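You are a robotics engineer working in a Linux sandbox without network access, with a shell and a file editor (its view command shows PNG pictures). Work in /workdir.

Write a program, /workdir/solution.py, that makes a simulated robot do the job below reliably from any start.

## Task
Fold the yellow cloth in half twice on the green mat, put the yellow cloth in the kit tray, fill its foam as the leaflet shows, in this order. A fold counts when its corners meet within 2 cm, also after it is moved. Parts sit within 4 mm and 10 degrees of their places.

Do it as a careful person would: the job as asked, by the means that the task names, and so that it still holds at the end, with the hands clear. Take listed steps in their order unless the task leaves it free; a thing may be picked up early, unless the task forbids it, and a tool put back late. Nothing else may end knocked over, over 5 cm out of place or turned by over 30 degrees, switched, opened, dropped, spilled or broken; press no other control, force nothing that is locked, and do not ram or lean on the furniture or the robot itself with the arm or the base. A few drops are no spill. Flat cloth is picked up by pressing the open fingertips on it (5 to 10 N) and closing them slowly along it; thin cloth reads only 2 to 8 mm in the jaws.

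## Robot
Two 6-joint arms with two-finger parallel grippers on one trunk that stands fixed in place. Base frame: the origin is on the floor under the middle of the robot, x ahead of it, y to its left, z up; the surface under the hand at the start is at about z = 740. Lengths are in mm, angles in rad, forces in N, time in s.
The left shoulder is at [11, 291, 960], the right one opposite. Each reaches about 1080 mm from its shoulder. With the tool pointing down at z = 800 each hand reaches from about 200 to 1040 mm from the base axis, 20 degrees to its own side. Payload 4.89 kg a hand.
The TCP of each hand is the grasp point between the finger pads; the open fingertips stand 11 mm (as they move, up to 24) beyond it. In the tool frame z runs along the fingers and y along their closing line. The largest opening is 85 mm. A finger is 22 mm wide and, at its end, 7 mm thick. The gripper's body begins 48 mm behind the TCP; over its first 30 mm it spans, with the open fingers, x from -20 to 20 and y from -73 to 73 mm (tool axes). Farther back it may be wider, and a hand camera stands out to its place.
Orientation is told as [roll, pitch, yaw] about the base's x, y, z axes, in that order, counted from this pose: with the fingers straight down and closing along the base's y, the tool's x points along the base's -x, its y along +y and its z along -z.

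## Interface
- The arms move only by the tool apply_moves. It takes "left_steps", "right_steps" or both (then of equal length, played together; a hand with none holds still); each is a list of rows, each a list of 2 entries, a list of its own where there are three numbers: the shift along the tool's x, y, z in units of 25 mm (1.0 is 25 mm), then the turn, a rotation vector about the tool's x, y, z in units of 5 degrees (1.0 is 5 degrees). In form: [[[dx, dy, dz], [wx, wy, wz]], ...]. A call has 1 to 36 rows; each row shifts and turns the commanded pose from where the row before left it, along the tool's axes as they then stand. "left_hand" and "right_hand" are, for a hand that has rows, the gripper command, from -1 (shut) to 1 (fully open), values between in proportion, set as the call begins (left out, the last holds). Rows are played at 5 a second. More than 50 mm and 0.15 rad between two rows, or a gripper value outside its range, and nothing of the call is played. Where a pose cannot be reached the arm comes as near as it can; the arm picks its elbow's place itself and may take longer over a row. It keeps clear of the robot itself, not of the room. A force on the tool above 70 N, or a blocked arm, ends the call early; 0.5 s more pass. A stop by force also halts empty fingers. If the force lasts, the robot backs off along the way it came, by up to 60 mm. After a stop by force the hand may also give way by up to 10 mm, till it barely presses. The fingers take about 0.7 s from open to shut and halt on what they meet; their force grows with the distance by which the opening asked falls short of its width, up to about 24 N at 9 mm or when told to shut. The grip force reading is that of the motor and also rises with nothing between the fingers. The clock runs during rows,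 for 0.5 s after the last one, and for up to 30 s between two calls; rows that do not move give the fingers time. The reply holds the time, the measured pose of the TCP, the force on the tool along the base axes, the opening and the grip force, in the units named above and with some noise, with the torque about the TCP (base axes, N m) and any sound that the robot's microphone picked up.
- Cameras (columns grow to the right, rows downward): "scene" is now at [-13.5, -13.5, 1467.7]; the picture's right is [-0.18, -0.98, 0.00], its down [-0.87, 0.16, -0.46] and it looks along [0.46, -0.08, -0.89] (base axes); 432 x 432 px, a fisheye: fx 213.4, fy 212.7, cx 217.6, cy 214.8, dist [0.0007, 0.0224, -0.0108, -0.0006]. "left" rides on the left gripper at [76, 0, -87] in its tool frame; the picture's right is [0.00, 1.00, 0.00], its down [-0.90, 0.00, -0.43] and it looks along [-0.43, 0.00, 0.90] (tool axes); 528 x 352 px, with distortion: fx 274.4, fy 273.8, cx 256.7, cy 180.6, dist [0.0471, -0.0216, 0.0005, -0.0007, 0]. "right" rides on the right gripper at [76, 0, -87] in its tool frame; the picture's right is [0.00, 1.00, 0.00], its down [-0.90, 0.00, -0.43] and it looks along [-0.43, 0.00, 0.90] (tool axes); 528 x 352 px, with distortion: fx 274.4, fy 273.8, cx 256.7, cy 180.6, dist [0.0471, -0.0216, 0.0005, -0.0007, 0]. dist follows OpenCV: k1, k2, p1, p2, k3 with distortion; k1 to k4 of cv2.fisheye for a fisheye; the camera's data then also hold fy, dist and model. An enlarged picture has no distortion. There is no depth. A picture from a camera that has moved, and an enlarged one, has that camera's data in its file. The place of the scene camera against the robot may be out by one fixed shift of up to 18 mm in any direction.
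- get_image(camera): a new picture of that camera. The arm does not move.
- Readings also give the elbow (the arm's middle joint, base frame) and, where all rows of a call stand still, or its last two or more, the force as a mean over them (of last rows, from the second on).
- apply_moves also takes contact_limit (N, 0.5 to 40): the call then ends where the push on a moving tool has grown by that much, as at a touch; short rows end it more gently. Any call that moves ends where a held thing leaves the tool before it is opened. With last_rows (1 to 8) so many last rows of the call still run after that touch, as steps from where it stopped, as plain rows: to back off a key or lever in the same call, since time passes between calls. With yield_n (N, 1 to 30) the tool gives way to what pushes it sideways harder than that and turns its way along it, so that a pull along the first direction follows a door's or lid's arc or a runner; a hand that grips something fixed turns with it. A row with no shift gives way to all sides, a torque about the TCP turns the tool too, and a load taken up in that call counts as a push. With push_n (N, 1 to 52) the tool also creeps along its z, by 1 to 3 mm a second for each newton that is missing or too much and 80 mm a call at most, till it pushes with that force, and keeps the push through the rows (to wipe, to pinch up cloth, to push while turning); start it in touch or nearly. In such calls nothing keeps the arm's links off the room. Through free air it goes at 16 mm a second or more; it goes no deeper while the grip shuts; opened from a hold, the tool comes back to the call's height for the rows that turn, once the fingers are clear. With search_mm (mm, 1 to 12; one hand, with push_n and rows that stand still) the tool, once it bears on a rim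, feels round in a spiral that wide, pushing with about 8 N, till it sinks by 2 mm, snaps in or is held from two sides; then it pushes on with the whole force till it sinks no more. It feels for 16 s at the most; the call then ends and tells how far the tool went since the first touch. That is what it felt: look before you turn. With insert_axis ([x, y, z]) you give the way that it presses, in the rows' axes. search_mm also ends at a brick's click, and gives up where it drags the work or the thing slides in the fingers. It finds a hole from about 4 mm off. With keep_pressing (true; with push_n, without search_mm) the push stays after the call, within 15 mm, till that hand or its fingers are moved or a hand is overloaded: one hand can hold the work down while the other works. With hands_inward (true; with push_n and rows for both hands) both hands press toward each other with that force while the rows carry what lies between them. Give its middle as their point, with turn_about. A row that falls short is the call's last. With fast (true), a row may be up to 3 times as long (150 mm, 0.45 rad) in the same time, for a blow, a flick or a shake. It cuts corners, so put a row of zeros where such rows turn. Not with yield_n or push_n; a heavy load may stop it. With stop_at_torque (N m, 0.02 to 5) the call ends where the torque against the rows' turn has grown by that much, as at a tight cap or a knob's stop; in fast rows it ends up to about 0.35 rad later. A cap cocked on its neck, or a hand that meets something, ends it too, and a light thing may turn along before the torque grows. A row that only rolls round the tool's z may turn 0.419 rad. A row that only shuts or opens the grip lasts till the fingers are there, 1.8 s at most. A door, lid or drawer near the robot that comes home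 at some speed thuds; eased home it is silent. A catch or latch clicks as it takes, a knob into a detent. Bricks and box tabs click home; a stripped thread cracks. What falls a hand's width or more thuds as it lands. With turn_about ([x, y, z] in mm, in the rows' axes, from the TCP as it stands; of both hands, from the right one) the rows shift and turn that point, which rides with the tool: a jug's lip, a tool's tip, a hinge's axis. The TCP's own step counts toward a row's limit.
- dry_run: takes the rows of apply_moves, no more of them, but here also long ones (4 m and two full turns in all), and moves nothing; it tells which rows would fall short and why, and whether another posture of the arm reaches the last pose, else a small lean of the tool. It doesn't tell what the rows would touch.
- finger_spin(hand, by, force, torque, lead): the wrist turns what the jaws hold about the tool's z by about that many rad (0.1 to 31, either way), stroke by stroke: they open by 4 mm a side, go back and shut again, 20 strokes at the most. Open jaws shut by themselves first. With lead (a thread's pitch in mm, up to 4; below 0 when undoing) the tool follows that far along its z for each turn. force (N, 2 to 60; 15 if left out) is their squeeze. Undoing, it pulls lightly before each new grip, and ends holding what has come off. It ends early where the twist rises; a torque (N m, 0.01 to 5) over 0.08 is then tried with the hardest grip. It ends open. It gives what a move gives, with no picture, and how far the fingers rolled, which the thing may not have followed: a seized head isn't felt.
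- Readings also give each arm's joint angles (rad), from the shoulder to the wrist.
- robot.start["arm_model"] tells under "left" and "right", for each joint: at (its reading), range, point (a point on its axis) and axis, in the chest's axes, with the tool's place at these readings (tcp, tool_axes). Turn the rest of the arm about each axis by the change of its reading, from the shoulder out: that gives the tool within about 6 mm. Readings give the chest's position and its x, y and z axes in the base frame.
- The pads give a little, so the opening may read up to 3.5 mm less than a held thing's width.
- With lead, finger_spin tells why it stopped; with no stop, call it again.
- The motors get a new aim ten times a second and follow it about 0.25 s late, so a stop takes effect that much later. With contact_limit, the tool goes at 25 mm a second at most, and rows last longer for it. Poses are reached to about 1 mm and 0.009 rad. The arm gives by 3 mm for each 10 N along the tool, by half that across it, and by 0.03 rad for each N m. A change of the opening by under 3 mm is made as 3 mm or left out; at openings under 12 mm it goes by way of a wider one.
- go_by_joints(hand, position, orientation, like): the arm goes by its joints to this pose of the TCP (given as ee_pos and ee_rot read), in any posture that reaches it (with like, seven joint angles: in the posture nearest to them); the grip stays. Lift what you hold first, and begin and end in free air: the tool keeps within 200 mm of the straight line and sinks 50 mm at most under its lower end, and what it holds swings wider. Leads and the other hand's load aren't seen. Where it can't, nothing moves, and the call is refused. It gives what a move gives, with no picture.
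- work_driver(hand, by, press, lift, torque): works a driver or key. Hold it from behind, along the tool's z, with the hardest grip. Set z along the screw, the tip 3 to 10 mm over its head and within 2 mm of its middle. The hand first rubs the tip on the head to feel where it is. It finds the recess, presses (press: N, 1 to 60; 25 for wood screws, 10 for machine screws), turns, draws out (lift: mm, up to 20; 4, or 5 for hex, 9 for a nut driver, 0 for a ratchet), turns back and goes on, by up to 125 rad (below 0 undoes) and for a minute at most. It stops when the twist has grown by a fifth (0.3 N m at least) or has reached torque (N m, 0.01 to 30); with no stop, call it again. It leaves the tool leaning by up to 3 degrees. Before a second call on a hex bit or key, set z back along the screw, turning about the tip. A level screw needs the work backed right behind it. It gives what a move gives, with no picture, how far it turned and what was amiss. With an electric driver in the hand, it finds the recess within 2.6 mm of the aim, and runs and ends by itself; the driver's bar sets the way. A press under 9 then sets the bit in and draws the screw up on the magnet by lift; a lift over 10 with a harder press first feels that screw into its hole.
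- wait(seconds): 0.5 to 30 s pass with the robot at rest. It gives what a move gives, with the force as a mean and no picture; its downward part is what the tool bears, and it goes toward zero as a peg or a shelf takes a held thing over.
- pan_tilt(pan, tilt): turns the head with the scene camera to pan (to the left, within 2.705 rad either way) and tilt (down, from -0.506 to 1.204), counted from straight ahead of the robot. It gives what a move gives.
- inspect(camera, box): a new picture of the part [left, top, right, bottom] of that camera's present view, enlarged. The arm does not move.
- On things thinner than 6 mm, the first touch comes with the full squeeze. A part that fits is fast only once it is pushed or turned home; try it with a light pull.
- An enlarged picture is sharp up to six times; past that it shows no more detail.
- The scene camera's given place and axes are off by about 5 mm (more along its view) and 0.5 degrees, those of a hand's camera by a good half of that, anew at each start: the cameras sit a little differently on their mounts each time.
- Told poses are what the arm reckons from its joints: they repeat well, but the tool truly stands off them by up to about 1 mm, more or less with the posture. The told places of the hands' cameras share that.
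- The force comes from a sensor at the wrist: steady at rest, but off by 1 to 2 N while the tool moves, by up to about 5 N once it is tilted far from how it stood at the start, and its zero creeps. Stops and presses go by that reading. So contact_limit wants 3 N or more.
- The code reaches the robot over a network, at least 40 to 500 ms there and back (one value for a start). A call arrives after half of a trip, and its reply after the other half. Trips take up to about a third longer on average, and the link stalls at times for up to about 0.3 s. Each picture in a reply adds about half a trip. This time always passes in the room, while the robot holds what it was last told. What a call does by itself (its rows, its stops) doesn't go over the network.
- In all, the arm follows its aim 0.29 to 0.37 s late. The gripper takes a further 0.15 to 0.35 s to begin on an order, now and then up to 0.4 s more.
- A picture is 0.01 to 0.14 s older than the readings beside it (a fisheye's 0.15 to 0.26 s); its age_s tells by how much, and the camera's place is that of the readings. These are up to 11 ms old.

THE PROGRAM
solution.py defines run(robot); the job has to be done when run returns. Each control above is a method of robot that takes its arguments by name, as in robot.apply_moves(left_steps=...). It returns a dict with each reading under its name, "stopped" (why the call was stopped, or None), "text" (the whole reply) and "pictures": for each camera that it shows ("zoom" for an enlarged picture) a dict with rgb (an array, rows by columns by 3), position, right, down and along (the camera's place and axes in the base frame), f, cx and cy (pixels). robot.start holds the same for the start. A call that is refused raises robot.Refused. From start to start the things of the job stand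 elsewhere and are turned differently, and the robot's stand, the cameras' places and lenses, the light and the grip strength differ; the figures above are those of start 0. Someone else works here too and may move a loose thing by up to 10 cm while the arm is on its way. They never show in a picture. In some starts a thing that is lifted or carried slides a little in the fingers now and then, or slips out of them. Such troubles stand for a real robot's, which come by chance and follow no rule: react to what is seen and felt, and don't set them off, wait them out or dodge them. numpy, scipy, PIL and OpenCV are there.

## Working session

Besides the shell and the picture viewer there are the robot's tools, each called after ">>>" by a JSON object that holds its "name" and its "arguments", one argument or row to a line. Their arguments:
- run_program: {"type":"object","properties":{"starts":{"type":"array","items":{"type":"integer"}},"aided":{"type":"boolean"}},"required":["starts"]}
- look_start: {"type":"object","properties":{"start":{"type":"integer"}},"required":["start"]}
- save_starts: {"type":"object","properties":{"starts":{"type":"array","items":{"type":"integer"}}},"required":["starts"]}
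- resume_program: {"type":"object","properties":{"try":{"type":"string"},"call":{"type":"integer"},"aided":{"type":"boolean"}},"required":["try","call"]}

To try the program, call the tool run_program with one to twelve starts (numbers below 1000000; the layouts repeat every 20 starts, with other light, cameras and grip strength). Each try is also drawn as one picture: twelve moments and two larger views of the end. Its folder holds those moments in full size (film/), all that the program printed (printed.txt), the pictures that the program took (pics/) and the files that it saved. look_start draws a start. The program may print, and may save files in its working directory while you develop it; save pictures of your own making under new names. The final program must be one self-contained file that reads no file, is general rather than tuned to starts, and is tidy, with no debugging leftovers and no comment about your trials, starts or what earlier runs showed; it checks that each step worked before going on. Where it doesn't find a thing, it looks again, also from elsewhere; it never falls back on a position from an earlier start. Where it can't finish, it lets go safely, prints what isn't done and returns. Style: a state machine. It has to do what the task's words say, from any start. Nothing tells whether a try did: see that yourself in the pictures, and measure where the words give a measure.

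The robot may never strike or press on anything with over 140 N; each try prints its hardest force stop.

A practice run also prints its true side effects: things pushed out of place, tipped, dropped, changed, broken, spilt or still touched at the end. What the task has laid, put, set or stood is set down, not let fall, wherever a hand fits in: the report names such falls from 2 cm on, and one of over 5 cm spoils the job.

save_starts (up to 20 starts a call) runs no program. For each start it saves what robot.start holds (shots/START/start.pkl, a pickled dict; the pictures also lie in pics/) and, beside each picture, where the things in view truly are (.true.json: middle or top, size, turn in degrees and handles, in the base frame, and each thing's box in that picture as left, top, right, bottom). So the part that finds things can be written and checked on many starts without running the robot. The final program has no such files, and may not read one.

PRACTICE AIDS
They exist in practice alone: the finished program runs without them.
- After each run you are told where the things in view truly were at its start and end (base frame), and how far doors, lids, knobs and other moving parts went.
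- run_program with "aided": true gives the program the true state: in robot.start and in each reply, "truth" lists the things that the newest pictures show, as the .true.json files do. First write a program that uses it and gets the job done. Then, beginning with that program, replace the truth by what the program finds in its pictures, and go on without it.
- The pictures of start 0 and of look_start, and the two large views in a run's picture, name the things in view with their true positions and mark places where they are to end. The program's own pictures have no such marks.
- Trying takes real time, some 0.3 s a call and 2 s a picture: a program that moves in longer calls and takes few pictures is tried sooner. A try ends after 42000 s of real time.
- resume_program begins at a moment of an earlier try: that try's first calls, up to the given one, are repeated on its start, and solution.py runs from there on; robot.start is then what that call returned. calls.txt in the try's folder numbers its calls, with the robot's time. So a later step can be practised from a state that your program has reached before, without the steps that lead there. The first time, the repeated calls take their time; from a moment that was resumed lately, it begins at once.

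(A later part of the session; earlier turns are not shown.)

```bash
cd /workdir && cat src/45_shapes.py src/50_kit.py
```

```text
# ---------------------------------------------------------- rigid things

Place = namedtuple("Place", "centre axes")


def turned(*degrees):
    return Rotation.from_rotvec(degrees, degrees=True).as_matrix()


def prism(size, *levels):
    """The corners of an upright bar at some levels; equal sides make it round."""
    if size[0] == size[1]:
        section = [size[0] / 2 * heading(angle) for angle in range(0, 360, 15)]
    else:
        section = [(x * size[0] / 2, y * size[1] / 2) for x, y in product((1, -1), repeat=2)]
    return np.array([at(point, z) for point in section for z in levels])


class Part(namedtuple("Part", "name size hue depth grip seat hole")):
    """size: thickness, width, height; hue, depth: of its colour against the table's;
    grip: how far down the fingertips take it; seat, hole: its hole's place in the tray, and size."""

    @property
    def is_round(self):
        return self.size[0] == self.size[1]

    @property
    def pieces(self):
        """Convex pieces whose outlines show in a picture, each with whether it has the part's colour."""
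        top = self.size[2] / 2
        if not self.is_round:
            return [(prism(self.size, -top, top), True)]
        cap, shoulder = 0.8 * vec(*self.size), 0.53 * top
        return [(prism(self.size, -top, shoulder), True), (prism(cap, shoulder, top), False)]

    def balls(self, place):
        thickness, width, height = self.size
        spots = product(np.linspace(-1, 1, int(width / max(thickness, 10))) * (width - thickness) / 2,
                        np.linspace(-1, 1, 9) * (height / 2 - thickness / 4))
        return np.array([[*(place.centre + place.axes @ vec(0, y, z)), thickness / 2] for y, z in spots])


# In the leaflet's order.
PARTS = (Part("blue spray bottle", (32, 32, 98), 141, 0.35, 42, (122.4, 62.6), (35, 35)),
         Part("red primer bottle", (22, 22, 68), 0, 0.20, 30, (122.4, 0.5), (25, 25)),
         Part("green wax tube", (27, 27, 80), -133, 0.22, 36, (122.4, -60.0), (31, 31)),
         Part("pocket squeegee", (2, 58, 90), -56, 0.70, 26, (72.0, 49.3), (7, 63)),
         Part("felt block", (18, 50, 60), -75, 0.08, 18, (72.4, -48.5), (23, 55)))


def chroma(rgb):
    r, g, b = np.log(np.array(channels(rgb)) + 8)
    return np.stack([r - g, b - g], -1)


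class View:
    """A picture made ready for fitting shapes to it."""

    def __init__(self, picture, white):
        self.picture = picture
        self.chroma = chroma(picture["rgb"]) - np.float32(white)
        grey = cv2.GaussianBlur(np.log(picture["rgb"].mean(2, np.float32) + 20), (0, 0), 0.8)
        dx, dy = self.slopes(np.dstack([grey, 1.5 * self.chroma]))
        edges = np.dstack([(dx * dx - dy * dy).sum(2), (2 * dx * dy).sum(2)])   # by doubled angle
        strength = np.sqrt(np.linalg.norm(edges, axis=2, keepdims=True)) + 1e-6
        self.edges = edges / strength / (strength + 0.03)

    @staticmethod
    def slopes(image):
        return [cv2.Sobel(image, cv2.CV_32F, order, 1 - order, scale=0.125) for order in (1, 0)]

    def tint(self, part):
        """How much each pixel has a part's colour, from 0 to 1."""
        along, across = (self.chroma @ np.float32(heading(part.hue + turn)) for turn in (0, 90))
        depth = np.interp(along / part.depth, (0.3, 1, 3, 5), (0, 1, 1, 0))
        return np.float32(depth * np.clip(2 - np.abs(across) / (0.015 + 0.17 * np.abs(along)), 0, 1))

    def blobs(self, part, points):
        """How much more the part's colour shows at some points than round them, and which of them are in sight."""
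        tint = self.tint(part)
        size = self.picture["f"] * part.size[1] / norm(points.mean((0, 1)) - self.picture["position"])
        inner, outer = (cv2.GaussianBlur(tint, (0, 0), size * share) for share in (0.2, 0.7))
        values, seen = sample(dict(self.picture, rgb=inner - outer), points)
        return np.sqrt(np.maximum(values, 0)) * seen, seen

    def field(self, part, blur):
        tint = self.tint(part) if part else np.zeros_like(self.edges[..., 0])
        return cv2.GaussianBlur(np.dstack([self.edges, *self.slopes(tint)]), (0, 0), blur)

    def support(self, field, pieces, centres, axes):
        """How well the picture bears out the pieces' outlines at each of some nearly equal places."""
        points, weights = [], []
        for corners, coloured in pieces:
            pixels = project(self.picture, centres[0] + corners @ axes[0].T)
            hull = cv2.convexHull(np.float32(pixels), returnPoints=False).ravel()
            for a, b in zip(hull, np.roll(hull, -1)):
                length, (x, y) = norm(pixels[b] - pixels[a]), left_of(unit(pixels[b] - pixels[a]))
                count = int(length / 5) + 1
                points.append(np.linspace(corners[a], corners[b], 2 * count + 1)[1::2])
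                weights += [length / count * vec(x * x - y * y, 2 * x * y, coloured * x, coloured * y, 1)] * count
        placed = centres[:, None] + np.concatenate(points) @ axes.transpose(0, 2, 1)
        values, seen = sample(dict(self.picture, rgb=field), placed)
        weights = np.array(weights)
        return ((values * weights[:, :4]).sum(2) * seen).sum(1) / weights[:, 4].sum()


def fit(views, pieces, guesses, part=None):
    """The (score, place) at which the pieces' outlines fit the views best.

    A guess is a place with how far it may be off: along the base's axes, and about its own.
    """
    random = np.random.default_rng(0)
    results = [(0.0, *guess) for guess in guesses]
    for blur, shares, kept in ((2.5, (1, 0.6, 0.4), 4), (1.2, (0.3, 0.2, 0.12), 2), (0.6, (0.08, 0.05, 0.03), 1)):
        fields = [view.field(part, blur) for view in views]
        for share, index in product(shares, range(len(results))):
            _, place, doubt = results[index]
            steps = np.insert(random.uniform(-share, share, (250, 6)) * doubt, 0, 0, axis=0)
            centres, axes = place.centre + steps[:, :3], place.axes @ turned(*steps[:, 3:])
            scores = np.mean([view.support(field, pieces, centres, axes) for view, field in zip(views, fields)], 0)
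            results[index] = scores.max(), Place(centres[scores.argmax()], axes[scores.argmax()]), doubt
        results = sorted(results, key=lambda result: -result[0])[:kept]
    return results[0][:2]


def likely_spots(views, part, centre, half, count):
    """The points round a centre at which the views agree most on the part's colour."""
    line = np.arange(-half, half, 4.0)
    grid = np.stack(np.meshgrid(centre[0] + line, centre[1] + line, TABLE + np.arange(2, 80, 7), indexing="ij"), -1)
    values, seen = np.sum([view.blobs(part, grid.reshape(len(line), -1, 3)) for view in views], 0)
    volume = ((values / np.maximum(seen, 2.5)) ** 2).reshape(grid.shape[:3])
    plan = volume.max(2) + volume.mean(2)
    spots = []
    for _ in range(count):
        cell = np.unravel_index(plan.argmax(), plan.shape)
        spots.append(grid[cell][volume[cell].argmax()])
        plan[np.linalg.norm(grid[..., 0, :2] - spots[-1][:2], axis=2) < 35] = 0
    return spots


def guesses_near(part, spot):
    """Guesses for a part near a spot: standing on the table, or any way it may have fallen."""
    thickness, width, height = part.size
    yaws = [0] if part.is_round else range(-90, 90, 30)
    in_holder = thickness < 5
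    on_table = at(spot, TABLE + 4 * in_holder + height / 2)
    spin = 0 if part.is_round else 15
    for yaw in yaws:
        yield Place(on_table, turned(0, 0, yaw)), (14, 14, 0, 0, 4 * in_holder, spin)
        if not in_holder:
            yield Place(on_table + 20 * UP, turned(0, 0, yaw)), (12, 12, 10, 6, 6, spin)
    if spot[2] < FOAM + width:
        for yaw in range(0, 360 if part.is_round else 180, 30):
            axes = turned(0, 0, yaw) @ turned(0, 90, 0)
            for along in (0.3 * height, -0.1 * height) if part.is_round else (0,):
                yield Place(spot + along * axes[:, 2], axes), (10, 10, 8, 15, 12, spin)


# --------------------------------------------------------------------- kit

Grasp = namedtuple("Grasp", "tip axes width")


class Kit:
    """The tray, and filling its foam."""

    HAND = "right"
    BAY = -50.0         # the middle of the cloth's bay, from the tray's
    FOAM_BLOCK = 97.0

    def __init__(self, arms, eyes):
        self.arms, self.eyes = arms, eyes
        self.tray = None
        self.white = None       # the table's colour in the hand's pictures
        self.places = {}        # where each part was last seen
        self.seated = []

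    def look(self, point, distance, yaw=0.0, slant=0.0):
        return View(self.eyes.look(self.HAND, point, distance, yaw, slant), self.white)

    def find_tray(self, near):
        """Find the tray roughly by its dark bay, and the wall beyond it."""
        bay = self.eyes.survey(tray_dark, 20000, near.origin)
        plan = Plan(self.eyes.look(self.HAND, at(bay - (0, 90), TABLE), 430), bay, 500, TABLE, 2.0)
        strip = np.median(chroma(plan.rgb)[200:300], 0)
        self.white = np.median(strip[90:180], 0)
        self.arms.body.wall = plan.origin[1] + plan.step * max(np.flatnonzero(
            np.linalg.norm(strip[:130] - self.white, axis=1) > 0.12), default=0) - 10
        outlines = plan.outlines(tray_dark(plan.rgb) & plan.seen, 20000)
        if not outlines:
            raise StepFailed("the tray is not in sight")
        frame = box(min(outlines, key=lambda outline: norm(centroid(outline) - bay)), near.yaw)[0]
        self.tray = frame.moved(-self.BAY)
        DEV("rough tray", bay, self.tray.origin, self.tray.yaw, self.arms.body.wall)

    def measure_tray(self):
        """Fit the outlines of the foam and its holes; tells the view."""
        pieces = [(prism(part.hole, 0) + at(part.seat, 0), False) for part in PARTS if part not in self.seated]
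        pieces += [(prism((101, 196), 0) + (self.FOAM_BLOCK, 0, 0), False), (prism((300, 200), 0), False)]
        for distance, shifts, turns in ((250, (-8, 8), (0,)), (400, range(-96, 97, 16), (-10, 0, 10)), (250, (-8, 8), (0,))):
            view = self.look(at(self.tray.point(80, 0), FOAM), distance, 0, 25)
            guesses = [(Place(at(self.tray.point(x, y), FOAM), turned(0, 0, self.tray.yaw + turn)), (8, 8, 0, 0, 0, 4))
                       for x, y, turn in product(shifts, shifts, turns)]
            score, place = fit([view], pieces, guesses)
            DEV("tray", round(score, 2), place.centre, bearing(place.axes[:, 0]))
            if score > 0.3:
                self.tray = Frame(place.centre[:2], bearing(place.axes[:, 0]))
                if len(turns) == 1:
                    return view
        raise StepFailed("the tray's foam is not in sight")

    def seat(self, part):
        return Place(at(self.tray.point(*part.seat), MAT + part.size[2] / 2), turned(0, 0, self.tray.yaw))

    def check(self, part):
        """See that a part stands in its hole."""
        view, seat = self.measure_tray(), self.seat(part)
        shoulder = seat.centre + seat.axes @ vec(-part.size[0] / 2, 0, 0.22 * part.size[2] if part.is_round else part.size[2] / 2 - 8)
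        DEV("check", part.name, view.blobs(part, shoulder[None, None])[0].item(), TRUTH(part))
        if view.blobs(part, shoulder[None, None])[0] < 0.22:
            raise StepFailed(f"the {part.name} is not in its hole")
        self.places[part] = seat
        self.seated.append(part)

    def survey(self, parts, shift):
        """Look over the table round the tray from four sides."""
        views = [self.look(at(self.tray.point(ahead, left + shift), TABLE), 420, yaw, 20)
                 for ahead, left, yaw in ((-170, -150, -70), (40, -190, -100), (40, -190, 100), (-170, -150, 70))]
        for part in parts:
            spots = likely_spots(views, part, self.tray.point(-70, -130 + shift), 320, 3)
            score, self.places[part] = fit(views, part.pieces, [guess for spot in spots for guess in guesses_near(part, spot)], part)
            DEV("survey", part.name, round(score, 2), self.places[part].centre)

    def find(self, part):
        """Look closely at a part where it was last seen, and search for it if it is not there."""
        for shift in (None, 0, 130, 300):
            if shift is not None:
                self.survey([other for other in PARTS if other == part or not (shift or other in self.seated)], shift)
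            if part in self.places:
                aim = self.places[part].centre
                views = [self.look(aim, 240, yaw, 28) for yaw in (-85, 0, 85)]
                spots = likely_spots(views, part, aim, 110, 2)
                score, place = fit(views, part.pieces, [guess for spot in spots for guess in guesses_near(part, spot)], part)
                DEV("find", part.name, round(score, 2), place.centre, place.axes[:, 2].round(2).tolist(), TRUTH(part))
                if score > 0.42:
                    self.places[part] = place
                    return
        raise StepFailed(f"the {part.name} is not in sight")

    def awkwardness(self, part, grasp, play):
        """How much the hand leans, and crowds the table, the tray, the other parts and the leaflet behind the tray."""
        tip, axes, width = grasp
        if axes[2, 2] > -0.55 or not self.arms.can_stand(self.HAND, tip - 50 * axes[:, 2], axes):
            return np.inf
        fingers = [[*(tip + axes @ vec(0, side * ((width + play) / 2 + out), -back)), radius]
                   for side in (1, -1) for out, back, radius in ((2, 8, 9), (3, 28, 11), (17, 52, 15))]
        balls = np.concatenate([fingers, self.arms.body.balls(self.HAND, tip, axes)])
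        (ahead, left), (z, radius) = self.tray.local(balls[:, :2]).T, balls[:, 2:].T
        outside = np.maximum(np.abs(ahead) - 150, np.abs(left) - 100)
        in_bay = 95 - np.maximum(np.abs(ahead - self.BAY), np.abs(left))
        from_tray = np.hypot(np.maximum(np.maximum(outside, in_bay), 0), np.maximum(z - FOAM, 0))
        from_leaflet = 0.84 * (165 - ahead) + 0.54 * (z - TABLE)
        rooms = [(gaps - radius).min() for gaps in (z - TABLE + 10, from_tray + 10, from_leaflet)]
        rooms += [room(balls, other.balls(place)) for other, place in self.places.items() if other != part]
        numbers = self.arms.body.numbers(self.HAND, tip, axes)
        lean = norm(numbers[4:])
        return lean + lean ** 2 / 100 + abs(numbers[3]) / 50 + width / 10 + sum(max(0, 20 - gap) ** 2 / 8 for gap in rooms)

    def plan(self, part):
        """The best grasp of a part where it is, and the same grasp with the part in its hole."""
        centre, axes = self.places[part]
        seat, spot = self.seat(part), (part.size[2] / 2 - part.grip) * UP
        turns = range(0, 360, 15 if part.is_round else 90)
        ends_up = [axes] if part.is_round else [axes, axes @ turned(180, 0, 0)]
        plans = []
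        for pitch, width in product(range(-55, 56, 5), set(part.size[:2])):
            holds = [tool(turn, pitch) for turn in turns if part.size[turn % 180 == 0] == width]
            picks = [Grasp(centre + end_up @ spot, end_up @ hold, width) for end_up in ends_up for hold in holds]
            picks = [pick for pick in picks if abs(pick.axes[2, 1]) < (0.13 if part.is_round else 0.5)]
            puts = [Grasp(seat.centre + spot, seat.axes @ hold, width) for hold in holds]
            if picks:
                costs = [self.awkwardness(part, pick, 16) for pick in picks], [self.awkwardness(part, put, 8) for put in puts]
                plans.append((sum(map(min, costs)), picks[np.argmin(costs[0])], puts[np.argmin(costs[1])]))
        cost, pick, put = min(plans, key=lambda plan: plan[0], default=(np.inf, None, None))
        if cost == np.inf:
            raise StepFailed(f"the hand cannot get at the {part.name}")
        DEV("plan", round(cost), [self.arms.body.numbers(self.HAND, *g[:2])[3:].round() for g in (pick, put)], pick.width)
        return pick, put

    def feel_toward(self, tip):
        """Move the fingertips toward a point, till they touch."""
        self.arms.follow([{self.HAND: (tip, self.arms.axes(self.HAND))}], speed=25, contact_limit=4)

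    def take(self, part, grasp):
        tip, axes, width = grasp
        hand, lies = self.HAND, self.places[part].axes[2, 2] < 0.7
        self.arms.travel({hand: (tip - (part.grip + 15) * axes[:, 2], axes)}, width + (9 if lies else 16), HOVER)
        self.feel_toward(tip - (part.size[0] if lies else 0) * axes[:, 2] / 2 + (10 if lies else 0) * UP)
        if lies:
            self.feel_toward(tip)
        if norm(self.arms.tip(hand) - tip) > 10:
            raise StepFailed(f"something is in the way to the {part.name}")
        self.arms.rest([hand], 1, 0)
        DEV("took", self.arms.width(hand), self.arms.tip(hand) - tip, self.arms.force(hand), TRUTH(part))
        if abs(self.arms.width(hand) - width) > min(4, width / 2):
            raise StepFailed(f"the {part.name} is not in the fingers")

    def carry(self, part, tip, axes):
        """Lift the held part over the others and take it to over a pose, keeping it from over the cloth."""
        hand = self.HAND
        start, held = self.arms.tip(hand), self.arms.axes(hand)
        height = HOVER + part.size[2] - part.grip
        ahead, left = self.tray.local(start[:2])
        corners = [self.tray.point(x, min(left, -150)) for x in (ahead, 50)] if ahead < 50 else []
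        self.arms.shift([hand], 30 * UP, speed=60)
        self.arms.follow([{hand: pose} for pose in ((at(start, height), held), *((at(point, height), axes) for point in (*corners, tip)),
                                                    (tip + 50 * UP, axes))])

    def insert(self, part, tip):
        """Lower the held part into its hole, feeling round if it comes down on the rim."""
        hand = self.HAND
        across = self.arms.axes(hand)[:, 1]
        for x, y in ((0, 0), (2.5, 0), (-2.5, 0), (0, 2), (0, -2), (5, 0), (-5, 0), (7.5, 0), (-7.5, 0)):
            goal = tip + x * np.cross(across, UP) + y * across
            if x or y:
                self.arms.follow([{hand: (at(point, self.arms.tip(hand)[2] + 5), self.arms.axes(hand))}
                                  for point in (self.arms.tip(hand), goal)], speed=30)
            self.feel_toward(goal - 3 * UP)
            DEV("down", x, y, self.arms.tip(hand) - tip)
            if self.arms.tip(hand)[2] - tip[2] < FOAM - MAT - 5:
                return
        raise StepFailed(f"the {part.name} does not go into its hole")

    def let_go(self):
        hand = self.HAND
        self.arms.rest([hand], 1, np.clip(self.arms.width(hand) + 9, 13, FULL_OPEN))
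        tip, axes = self.arms.tip(hand) - 50 * self.arms.axes(hand)[:, 2], self.arms.axes(hand)
        self.arms.follow([{hand: (point, axes)} for point in (tip, at(tip, max(tip[2], HOVER)))], speed=120)

    def put_in(self, part):
        self.find(part)
        pick, put = self.plan(part)
        try:
            self.take(part, pick)
            taken = self.arms.tip(self.HAND)
            goal = put.tip + put.axes @ pick.axes.T @ (taken - pick.tip)
            self.carry(part, goal, put.axes)
            try:
                self.insert(part, goal)
            except HoldLost:
                raise
            except StepFailed:
                self.carry(part, taken, pick.axes)
                self.feel_toward(taken)
                raise
        finally:
            self.let_go()
        self.check(part)
```

```bash
cd /workdir; for f in dev/wrap.py dev/x.py dev/j1.py dev/j2.py dev/r6.py dev/p2.py dev/env.py dev/fake.py dev/parts.sh dev/short.sh dev/see.sh; do echo "## $f"; cat $f; done
```

```text
## dev/wrap.py


# ---- dev wrapper
import sys as _sys, os as _os, time as _time, pickle as _pickle, traceback as _tb
np.set_printoptions(precision=1,suppress=True,linewidth=200,legacy='1.25')
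_LOG=None; _RES=None; SPY=None
def LOG(*a):
    print(*a,file=_LOG,flush=True)
def DEV(*a):
    a=[round(float(v),1) if isinstance(v,float) and abs(v)>1 else v for v in a]
    if SPY is None: return print(*a)
    print(SPY.n,*a,file=_RES,flush=True); LOG('##',*a)
def TRUE():
    C=SPY.corners()
    return f"{C.astype(int).tolist()} top {SPY.truth['yellow cloth']['top_z']:.0f} sp {max(norm(p-q) for p in C for q in C):.0f}".replace(', ',',') if len(C) else ''
class Spy:
    def __init__(s,r):
        s._r=r; s.start=dict(r.start); s.Refused=r.Refused; s.n=0; s.t0=_time.time(); s.truth={}; s._t(r.start); s.hist=[]; s.time=0
        if 'arm_model' not in s.start or 'left_ee_pos' not in s.start:
            s.start=dict(s.wait(seconds=0.5)); s.start['arm_model']=_pickle.load(open('/workdir/shots/0/start.pkl','rb'))['arm_model']
    def _t(s,r):
        for t in r.get('truth') or []: s.truth[t['name']+('_top' if 'top' in t else '')]=t
    def corners(s):
        return np.array(s.truth['yellow cloth']['own_corners']) if 'yellow cloth' in s.truth else np.zeros((0,3))
    def __getattr__(s,name):
        def call(**kw):
            st=[f.name for f in _tb.extract_stack()[:-1] if f.name not in('play','follow','go','shift','rest','run','_run','<module>','call','_run_code','_run_module_as_main','main')][-3:]
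            r=getattr(s._r,name)(**kw); s.n+=1; s._t(r); s.time=r.get('time',s.time)
            o={k:(len(v) if k.endswith('steps') else (round(v,2) if isinstance(v,float) else v)) for k,v in kw.items()}
            line=f"{s.n} t={s.time} r={_time.time()-s.t0:.0f} {'>'.join(st)} {name if name!='apply_moves' else ''} {str(o).replace(chr(39),'')}"
            for h in HANDS:
                if h+'_steps' in kw and h+'_ee_pos' in r:
                    line+=f"\n     {h[0]} {r[h+'_ee_pos']} {np.degrees(r[h+'_ee_rot'])} F{r[h+'_contact_force']} w{r[h+'_width']} g{r[h+'_grasp_force']}"
            if r.get('stopped'): line+='\n     STOP '+r['stopped'][:160]
            for l in r['text'].split('\n'):
                if 'sound' in l or 'heard' in l or 'reach' in l or 'search' in l or name=='dry_run': line+='\n     '+l
            if name=='apply_moves' and r.get('truth') and len(s.corners()): line+="\n     C "+TRUE()
            LOG(line)
            for p in r.get('pictures',{}).values():
                _pickle.dump(dict(pic=p,truth=dict(s.truth),reading=s.hist[-1] if s.hist else None,where=st),open(f'p{s.n:03d}.pkl','wb'))
            if 'left_ee_pos' in r: s.hist=[{k:v for k,v in r.items() if k!='pictures'}]
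            return r
        return call
def SAVE(plan,name,marks=()):
    if SPY is None: return
    o=np.clip(plan.rgb,0,255).astype(np.uint8).copy()
    for ms,col in((SPY.corners(),(255,0,0)),(marks,(0,0,255))):
        for q in ms: cv2.circle(o,tuple(int(round(v)) for v in ((np.array(q[:2])-plan.origin)/plan.step)[::-1]),5,col,2)
    cv2.imwrite(f'o{SPY.n:03d}_{name}.png',o[::-1,::-1,::-1])
SHOTS=[]
def SHOT(name):
    for h in SHOTS:
        r=SPY.inspect(camera=h,box=[137,160,377,310]); cv2.imwrite(f'o{SPY.n:03d}_{name}.png',r['pictures']['zoom']['rgb'][::-1,::-1,::-1])
_run=run
def run(robot):
    global _LOG,_RES,SPY
    _LOG=open('log.txt','w'); _RES=open('res.txt','w'); SPY=Spy(robot); LOG(_os.getcwd())
    try: _run(SPY)
    except StepFailed as e: DEV('FAILED',e)
def TRUTH(p):
    t=SPY.truth.get(p.name); return f"T{t['centre']} {t['yaw']} {t['tilt']}".replace('.0','') if t else ''
## dev/x.py
def RUN(): return int(_os.path.basename(_os.getcwd())[:3])
def zs(robot,h,name,box=[157,170,357,290]):
    r=robot.inspect(camera=h,box=box); cv2.imwrite(f'o{SPY.n:03d}_{name}.png',r['pictures']['zoom']['rgb'][::-1,::-1,::-1])
def snap(robot,p,name,half=35):
    q=project(robot.get_image(camera='scene')['pictures']['scene'],p)
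    r=robot.inspect(camera='scene',box=[int(q[0]-half),int(q[1]-half*.7),int(q[0]+half),int(q[1]+half*.7)])
    cv2.imwrite(f'o{SPY.n:03d}_{name}.png',r['pictures']['zoom']['rgb'][...,::-1])
def setup(robot,src=None):
    import glob
    a=Arms(robot); a.reading=robot.wait(seconds=0.5); e=Eyes(robot,a); s=int(_os.getcwd().split('start')[-1])
    f=sorted(glob.glob(f'/workdir/runs/*_start{s}/mount.pkl'))
    if f: e.mount=_pickle.load(open(f[-1],'rb'))
    robot.get_image(camera='scene'); bay=vec(*SPY.truth['kit tray_top']['top'][:2])
    c=Cloth(a,e,Frame(bay+[95,370],0)); c.place=vec(*SPY.truth['yellow cloth']['centre'][:2])
    return a,e,c,Frame(bay,0),s
## dev/j1.py
def run(robot):
    arms=Arms(robot); eyes=Eyes(robot,arms)
    m=eyes.survey(mat_green,40000)
    eyes.calibrate('left',m+vec(-90,-50)); _pickle.dump(eyes.mount,open('mount.pkl','wb'))
    mat=eyes.find_mat(m); bay=vec(*SPY.truth['kit tray_top']['top'][:2]); DEV('mat',m-bay-[95,370],mat.origin-bay-[95,370],mat.yaw)
    cloth=Cloth(arms,eyes,mat)
    try:
        cloth.spread(); DEV('FOLD1'); cloth.fold_once(); DEV('FOLD2'); cloth.fold_twice(); DEV('STOW'); cloth.stow(Frame(bay,0),50 if int(_os.getcwd().split("start")[-1])%2 else 62)
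    except StepFailed as e: DEV('FAILED',e)
## dev/j2.py
def run(robot):
    arms=Arms(robot); eyes=Eyes(robot,arms); s=int(_os.getcwd().split('start')[-1])
    import glob
    if 'kit tray_top' not in SPY.truth: arms.travel(arms.PARK); robot.pan_tilt(pan=0,tilt=0.9); robot.get_image(camera='scene')
    bay=vec(*SPY.truth['kit tray_top']['top'][:2]); m=bay+[95,370]
    f=sorted(glob.glob(f'/workdir/runs/*_start{s}/mount.pkl'))
    if f: eyes.mount=_pickle.load(open(f[-1],'rb'))
    else: eyes.calibrate('left',m+vec(-90,-50)); _pickle.dump(eyes.mount,open('mount.pkl','wb'))
    c=Cloth(arms,eyes,Frame(m,0)); c.place=vec(*SPY.truth['yellow cloth']['centre'][:2])
    def apart(k): C=SPY.corners(); return max(sorted(norm(p-q) for q in C)[k] for p in C)
    c.spread(); c.fold_once(); DEV('FOLD1',apart(1))
    if apart(1)>24: return
    c.fold_twice(); DEV('FOLD2',apart(3))
    if apart(3)>28: return
    c.stow(Frame(bay,0)); DEV('STOW',apart(3))
## dev/r6.py
def run(robot):
    a,e,c,bay,s=setup(robot); B=[137,150,377,320]
    c.trail=vec(0,-1); c.look(thickness=3)
    middle=c.open_end()[0]; hems,fold=edge_point(c.outline,middle),edge_point(c.outline,middle.moved(0,0,180)); out=middle.ahead
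    axes=tool(middle.yaw+180); a.travel(a.PARK)
    c.press({"right":(at(hems-14*out,MAT+3),axes)},39,4); a.nudge({"right":at(-17*out,0)}); zs(robot,'right','slid',B)
    a.follow([{"right":(at(hems-31*out,MAT+25),axes)},{"right":(at(hems-10*out,MAT+25),axes)}]); a.rest(['right'],2); zs(robot,'right','bare',B); DEV('bare',hems,TRUE())
    psi=14
    pair=Pair(fold+22*out,hems-(3+10.7)*out,splay=(0,psi))
    poses=pair.poses(pair.frame,2); poses['right']=(poses['right'][0]+11*np.sin(np.radians(psi))*UP,poses['right'][1])
    c.press(poses,40,6); zs(robot,'right','pressed',B)
    for o,n in ((40,31),(31,22),(22,14),(14,0)):
        c.bear(HANDS,o,n)
        if n in(22,0): zs(robot,'right',f'c{n}',B)
    c.tighten(HANDS); DEV('take',[(a.width(h),a.squeeze(h)) for h in HANDS],TRUE())
    c.lay_folded(pair,Frame((c.mat.origin[0]-145,max(c.mat.origin[1]-120,20)),0)); c.look(300,8)
## dev/p2.py
def run(robot):
    a=Arms(robot); e=Eyes(robot,a); k=Kit(a,e); s=int(_os.getcwd().split('start')[-1])
    m=e.survey(mat_green,40000); e.calibrate('right',m+vec(-100,-150))
    k.find_tray(Frame(m,0)); k.measure_tray()
    drops={PARTS[s%5],PARTS[(s//5+s+2)%5]}; carry=k.carry
    def dropping(part,tip,axes):
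        if part in drops:
            drops.remove(part); a.shift(['right'],(60+s%3*25)*UP); a.shift(['right'],vec(25 if s%2 else -25,-12*(s%3),0))
            with suppress(HoldLost): a.follow([{'right':(a.tip('right')+vec(30,0,0),leaned(a.axes('right'),heading(s*50),22))}])
            a.rest(['right'],5,70); raise HoldLost('dropped')
        carry(part,tip,axes)
    k.carry=dropping
    for p in PARTS:
        for _ in range(4):
            try: k.put_in(p); break
            except StepFailed as x: DEV('FAIL',x)
## dev/env.py
import glob,pickle,sys,os
for f in sorted(glob.glob('/workdir/src/*.py')): exec(compile(open(f).read(),f,'exec'))
np.set_printoptions(precision=2,suppress=True,linewidth=200)
def DEV(*a): print(*a)
def SAVE(*a,**k): pass
def TRUE(): return ''
def load(f): return pickle.load(open(f,'rb'))
def corr(pic,m): return Eyes.corrected(Eyes,pic,m)
def show(ims,cols=3,name='m'):
    ims=[np.clip(i,0,255).astype(np.uint8) for i in ims]; ims=[np.dstack([i]*3) if i.ndim==2 else i for i in ims]
    h=max(i.shape[0] for i in ims); w=max(i.shape[1] for i in ims); rows=-(-len(ims)//cols)
    W=np.zeros((rows*h,cols*w,3),np.uint8)
    for k,i in enumerate(ims): W[k//cols*h:k//cols*h+i.shape[0],k%cols*w:k%cols*w+i.shape[1]]=i
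    cv2.imwrite(f'/workdir/view/{name}.png',W[...,::-1])
def TRUTH(p): return ''
## dev/fake.py
# kinematic stand-in for offline checks
class Fake:
    class Refused(Exception): pass
    def __init__(s,n=0):
        s.start=load(f'/workdir/shots/{n}/start.pkl'); s.r={k:v for k,v in s.start.items()}; s.r['stopped']=None; s.r['text']=''; s.body=Body(s.start); s.worst=1e9
    def apply_moves(s,**kw):
        r=dict(s.r); P={h:(np.array(r[h+'_ee_pos'],float),Rotation.from_euler('xyz',r[h+'_ee_rot']).as_matrix()@TOOL_DOWN) for h in HANDS}
        n=max(len(kw.get(h+'_steps',[])) for h in HANDS); bad=set()
        for i in range(n):
            for h in HANDS:
                if h+'_steps' in kw:
                    d,w=map(np.array,kw[h+'_steps'][i]); assert norm(d)*25<=50 and np.radians(norm(w)*5)<=0.15,(d,w)
                    p,A=P[h]; P[h]=(p+A@d*25,A@Rotation.from_rotvec(w*5,degrees=True).as_matrix())
                    if not s.body.reaches(h,P[h][0]+TIP*P[h][1][:,2],P[h][1],0): bad.add(h); where=P[h][0]
        if bad:
            import traceback; print('   REACH',bad,where,[f.name+':'+str(f.lineno) for f in traceback.extract_stack()[-5:-2]])
        for h in HANDS:
            r[h+'_ee_pos']=P[h][0]; r[h+'_ee_rot']=Rotation.from_matrix(P[h][1]@TOOL_DOWN).as_euler('xyz')
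            if h+'_hand' in kw: r[h+'_width']=max(3,(kw[h+'_hand']+1)/2*85)
            z=(P[h][0]+TIP*P[h][1][:,2])[2]+drawn_back(r[h+'_width']); r[h+'_contact_force']=[0,0,max(0,MAT+2.5-z)*3.3]
        s.r=r; return r
## dev/parts.sh
#!/bin/bash
n=${1:-$(ls runs | tail -1 | cut -d_ -f1)}; date +%H:%M
for d in $(ls -d runs/${n}_* | sort -V); do echo "== ${d#runs/} $(grep -c ' check ' $d/res.txt) checks: $(grep ' check ' $d/res.txt | grep -o ' 0\.[0-9][0-9]\?' | tr -d '\n')"; awk '/FAIL/{f=1} f&&!/ tray /{print} / check /{f=0} / down /&&!/down 0 0/&&!f{print}' $d/res.txt | grep -v " check " | sed -e 's/^[0-9]* //; s/array//g; s/\.\([] ,]\)/\1/g; s/ spray bottle\| primer bottle\| wax tube\|pocket \| block//; s/[(),]//g' | cut -c1-100 | tr -s ' ' | tr '\n' ';'; echo; tail -3 $d/printed.txt; done
## dev/short.sh
#!/bin/bash
n=${1:-$(ls runs | tail -1 | cut -d_ -f1)}
for d in $(ls -d runs/${n}_* | sort -V); do echo "== ${d#runs/}"; grep -v "edges\|hangs\|laid\|over\|calibrate\| mat \|pressed" $d/res.txt | sed -e 's/\[\[.*//; s/\[array.*)\]//; s/left/l/g; s/right/r/g' | tr -d "'" | cut -c1-90 | tr -s ' ' | tr '\n' ';'; echo; done
## dev/see.sh
#!/bin/bash
# usage: see.sh cols width [how many runs]
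date +%H:%M; f=""
for n in $(ls runs | cut -d_ -f1 | uniq | tail -${3:-1}); do cat runs/${n}_*/res.txt | grep -v pressed; grep -hi "reach\|STOP\|sound" runs/${n}_*/log.txt | cut -c1-160; f="$f $(ls runs/${n}_*/o*.png | grep -v o00[0-5]_look)"; done
python3 dev/mont.py $1 $2 $f
```

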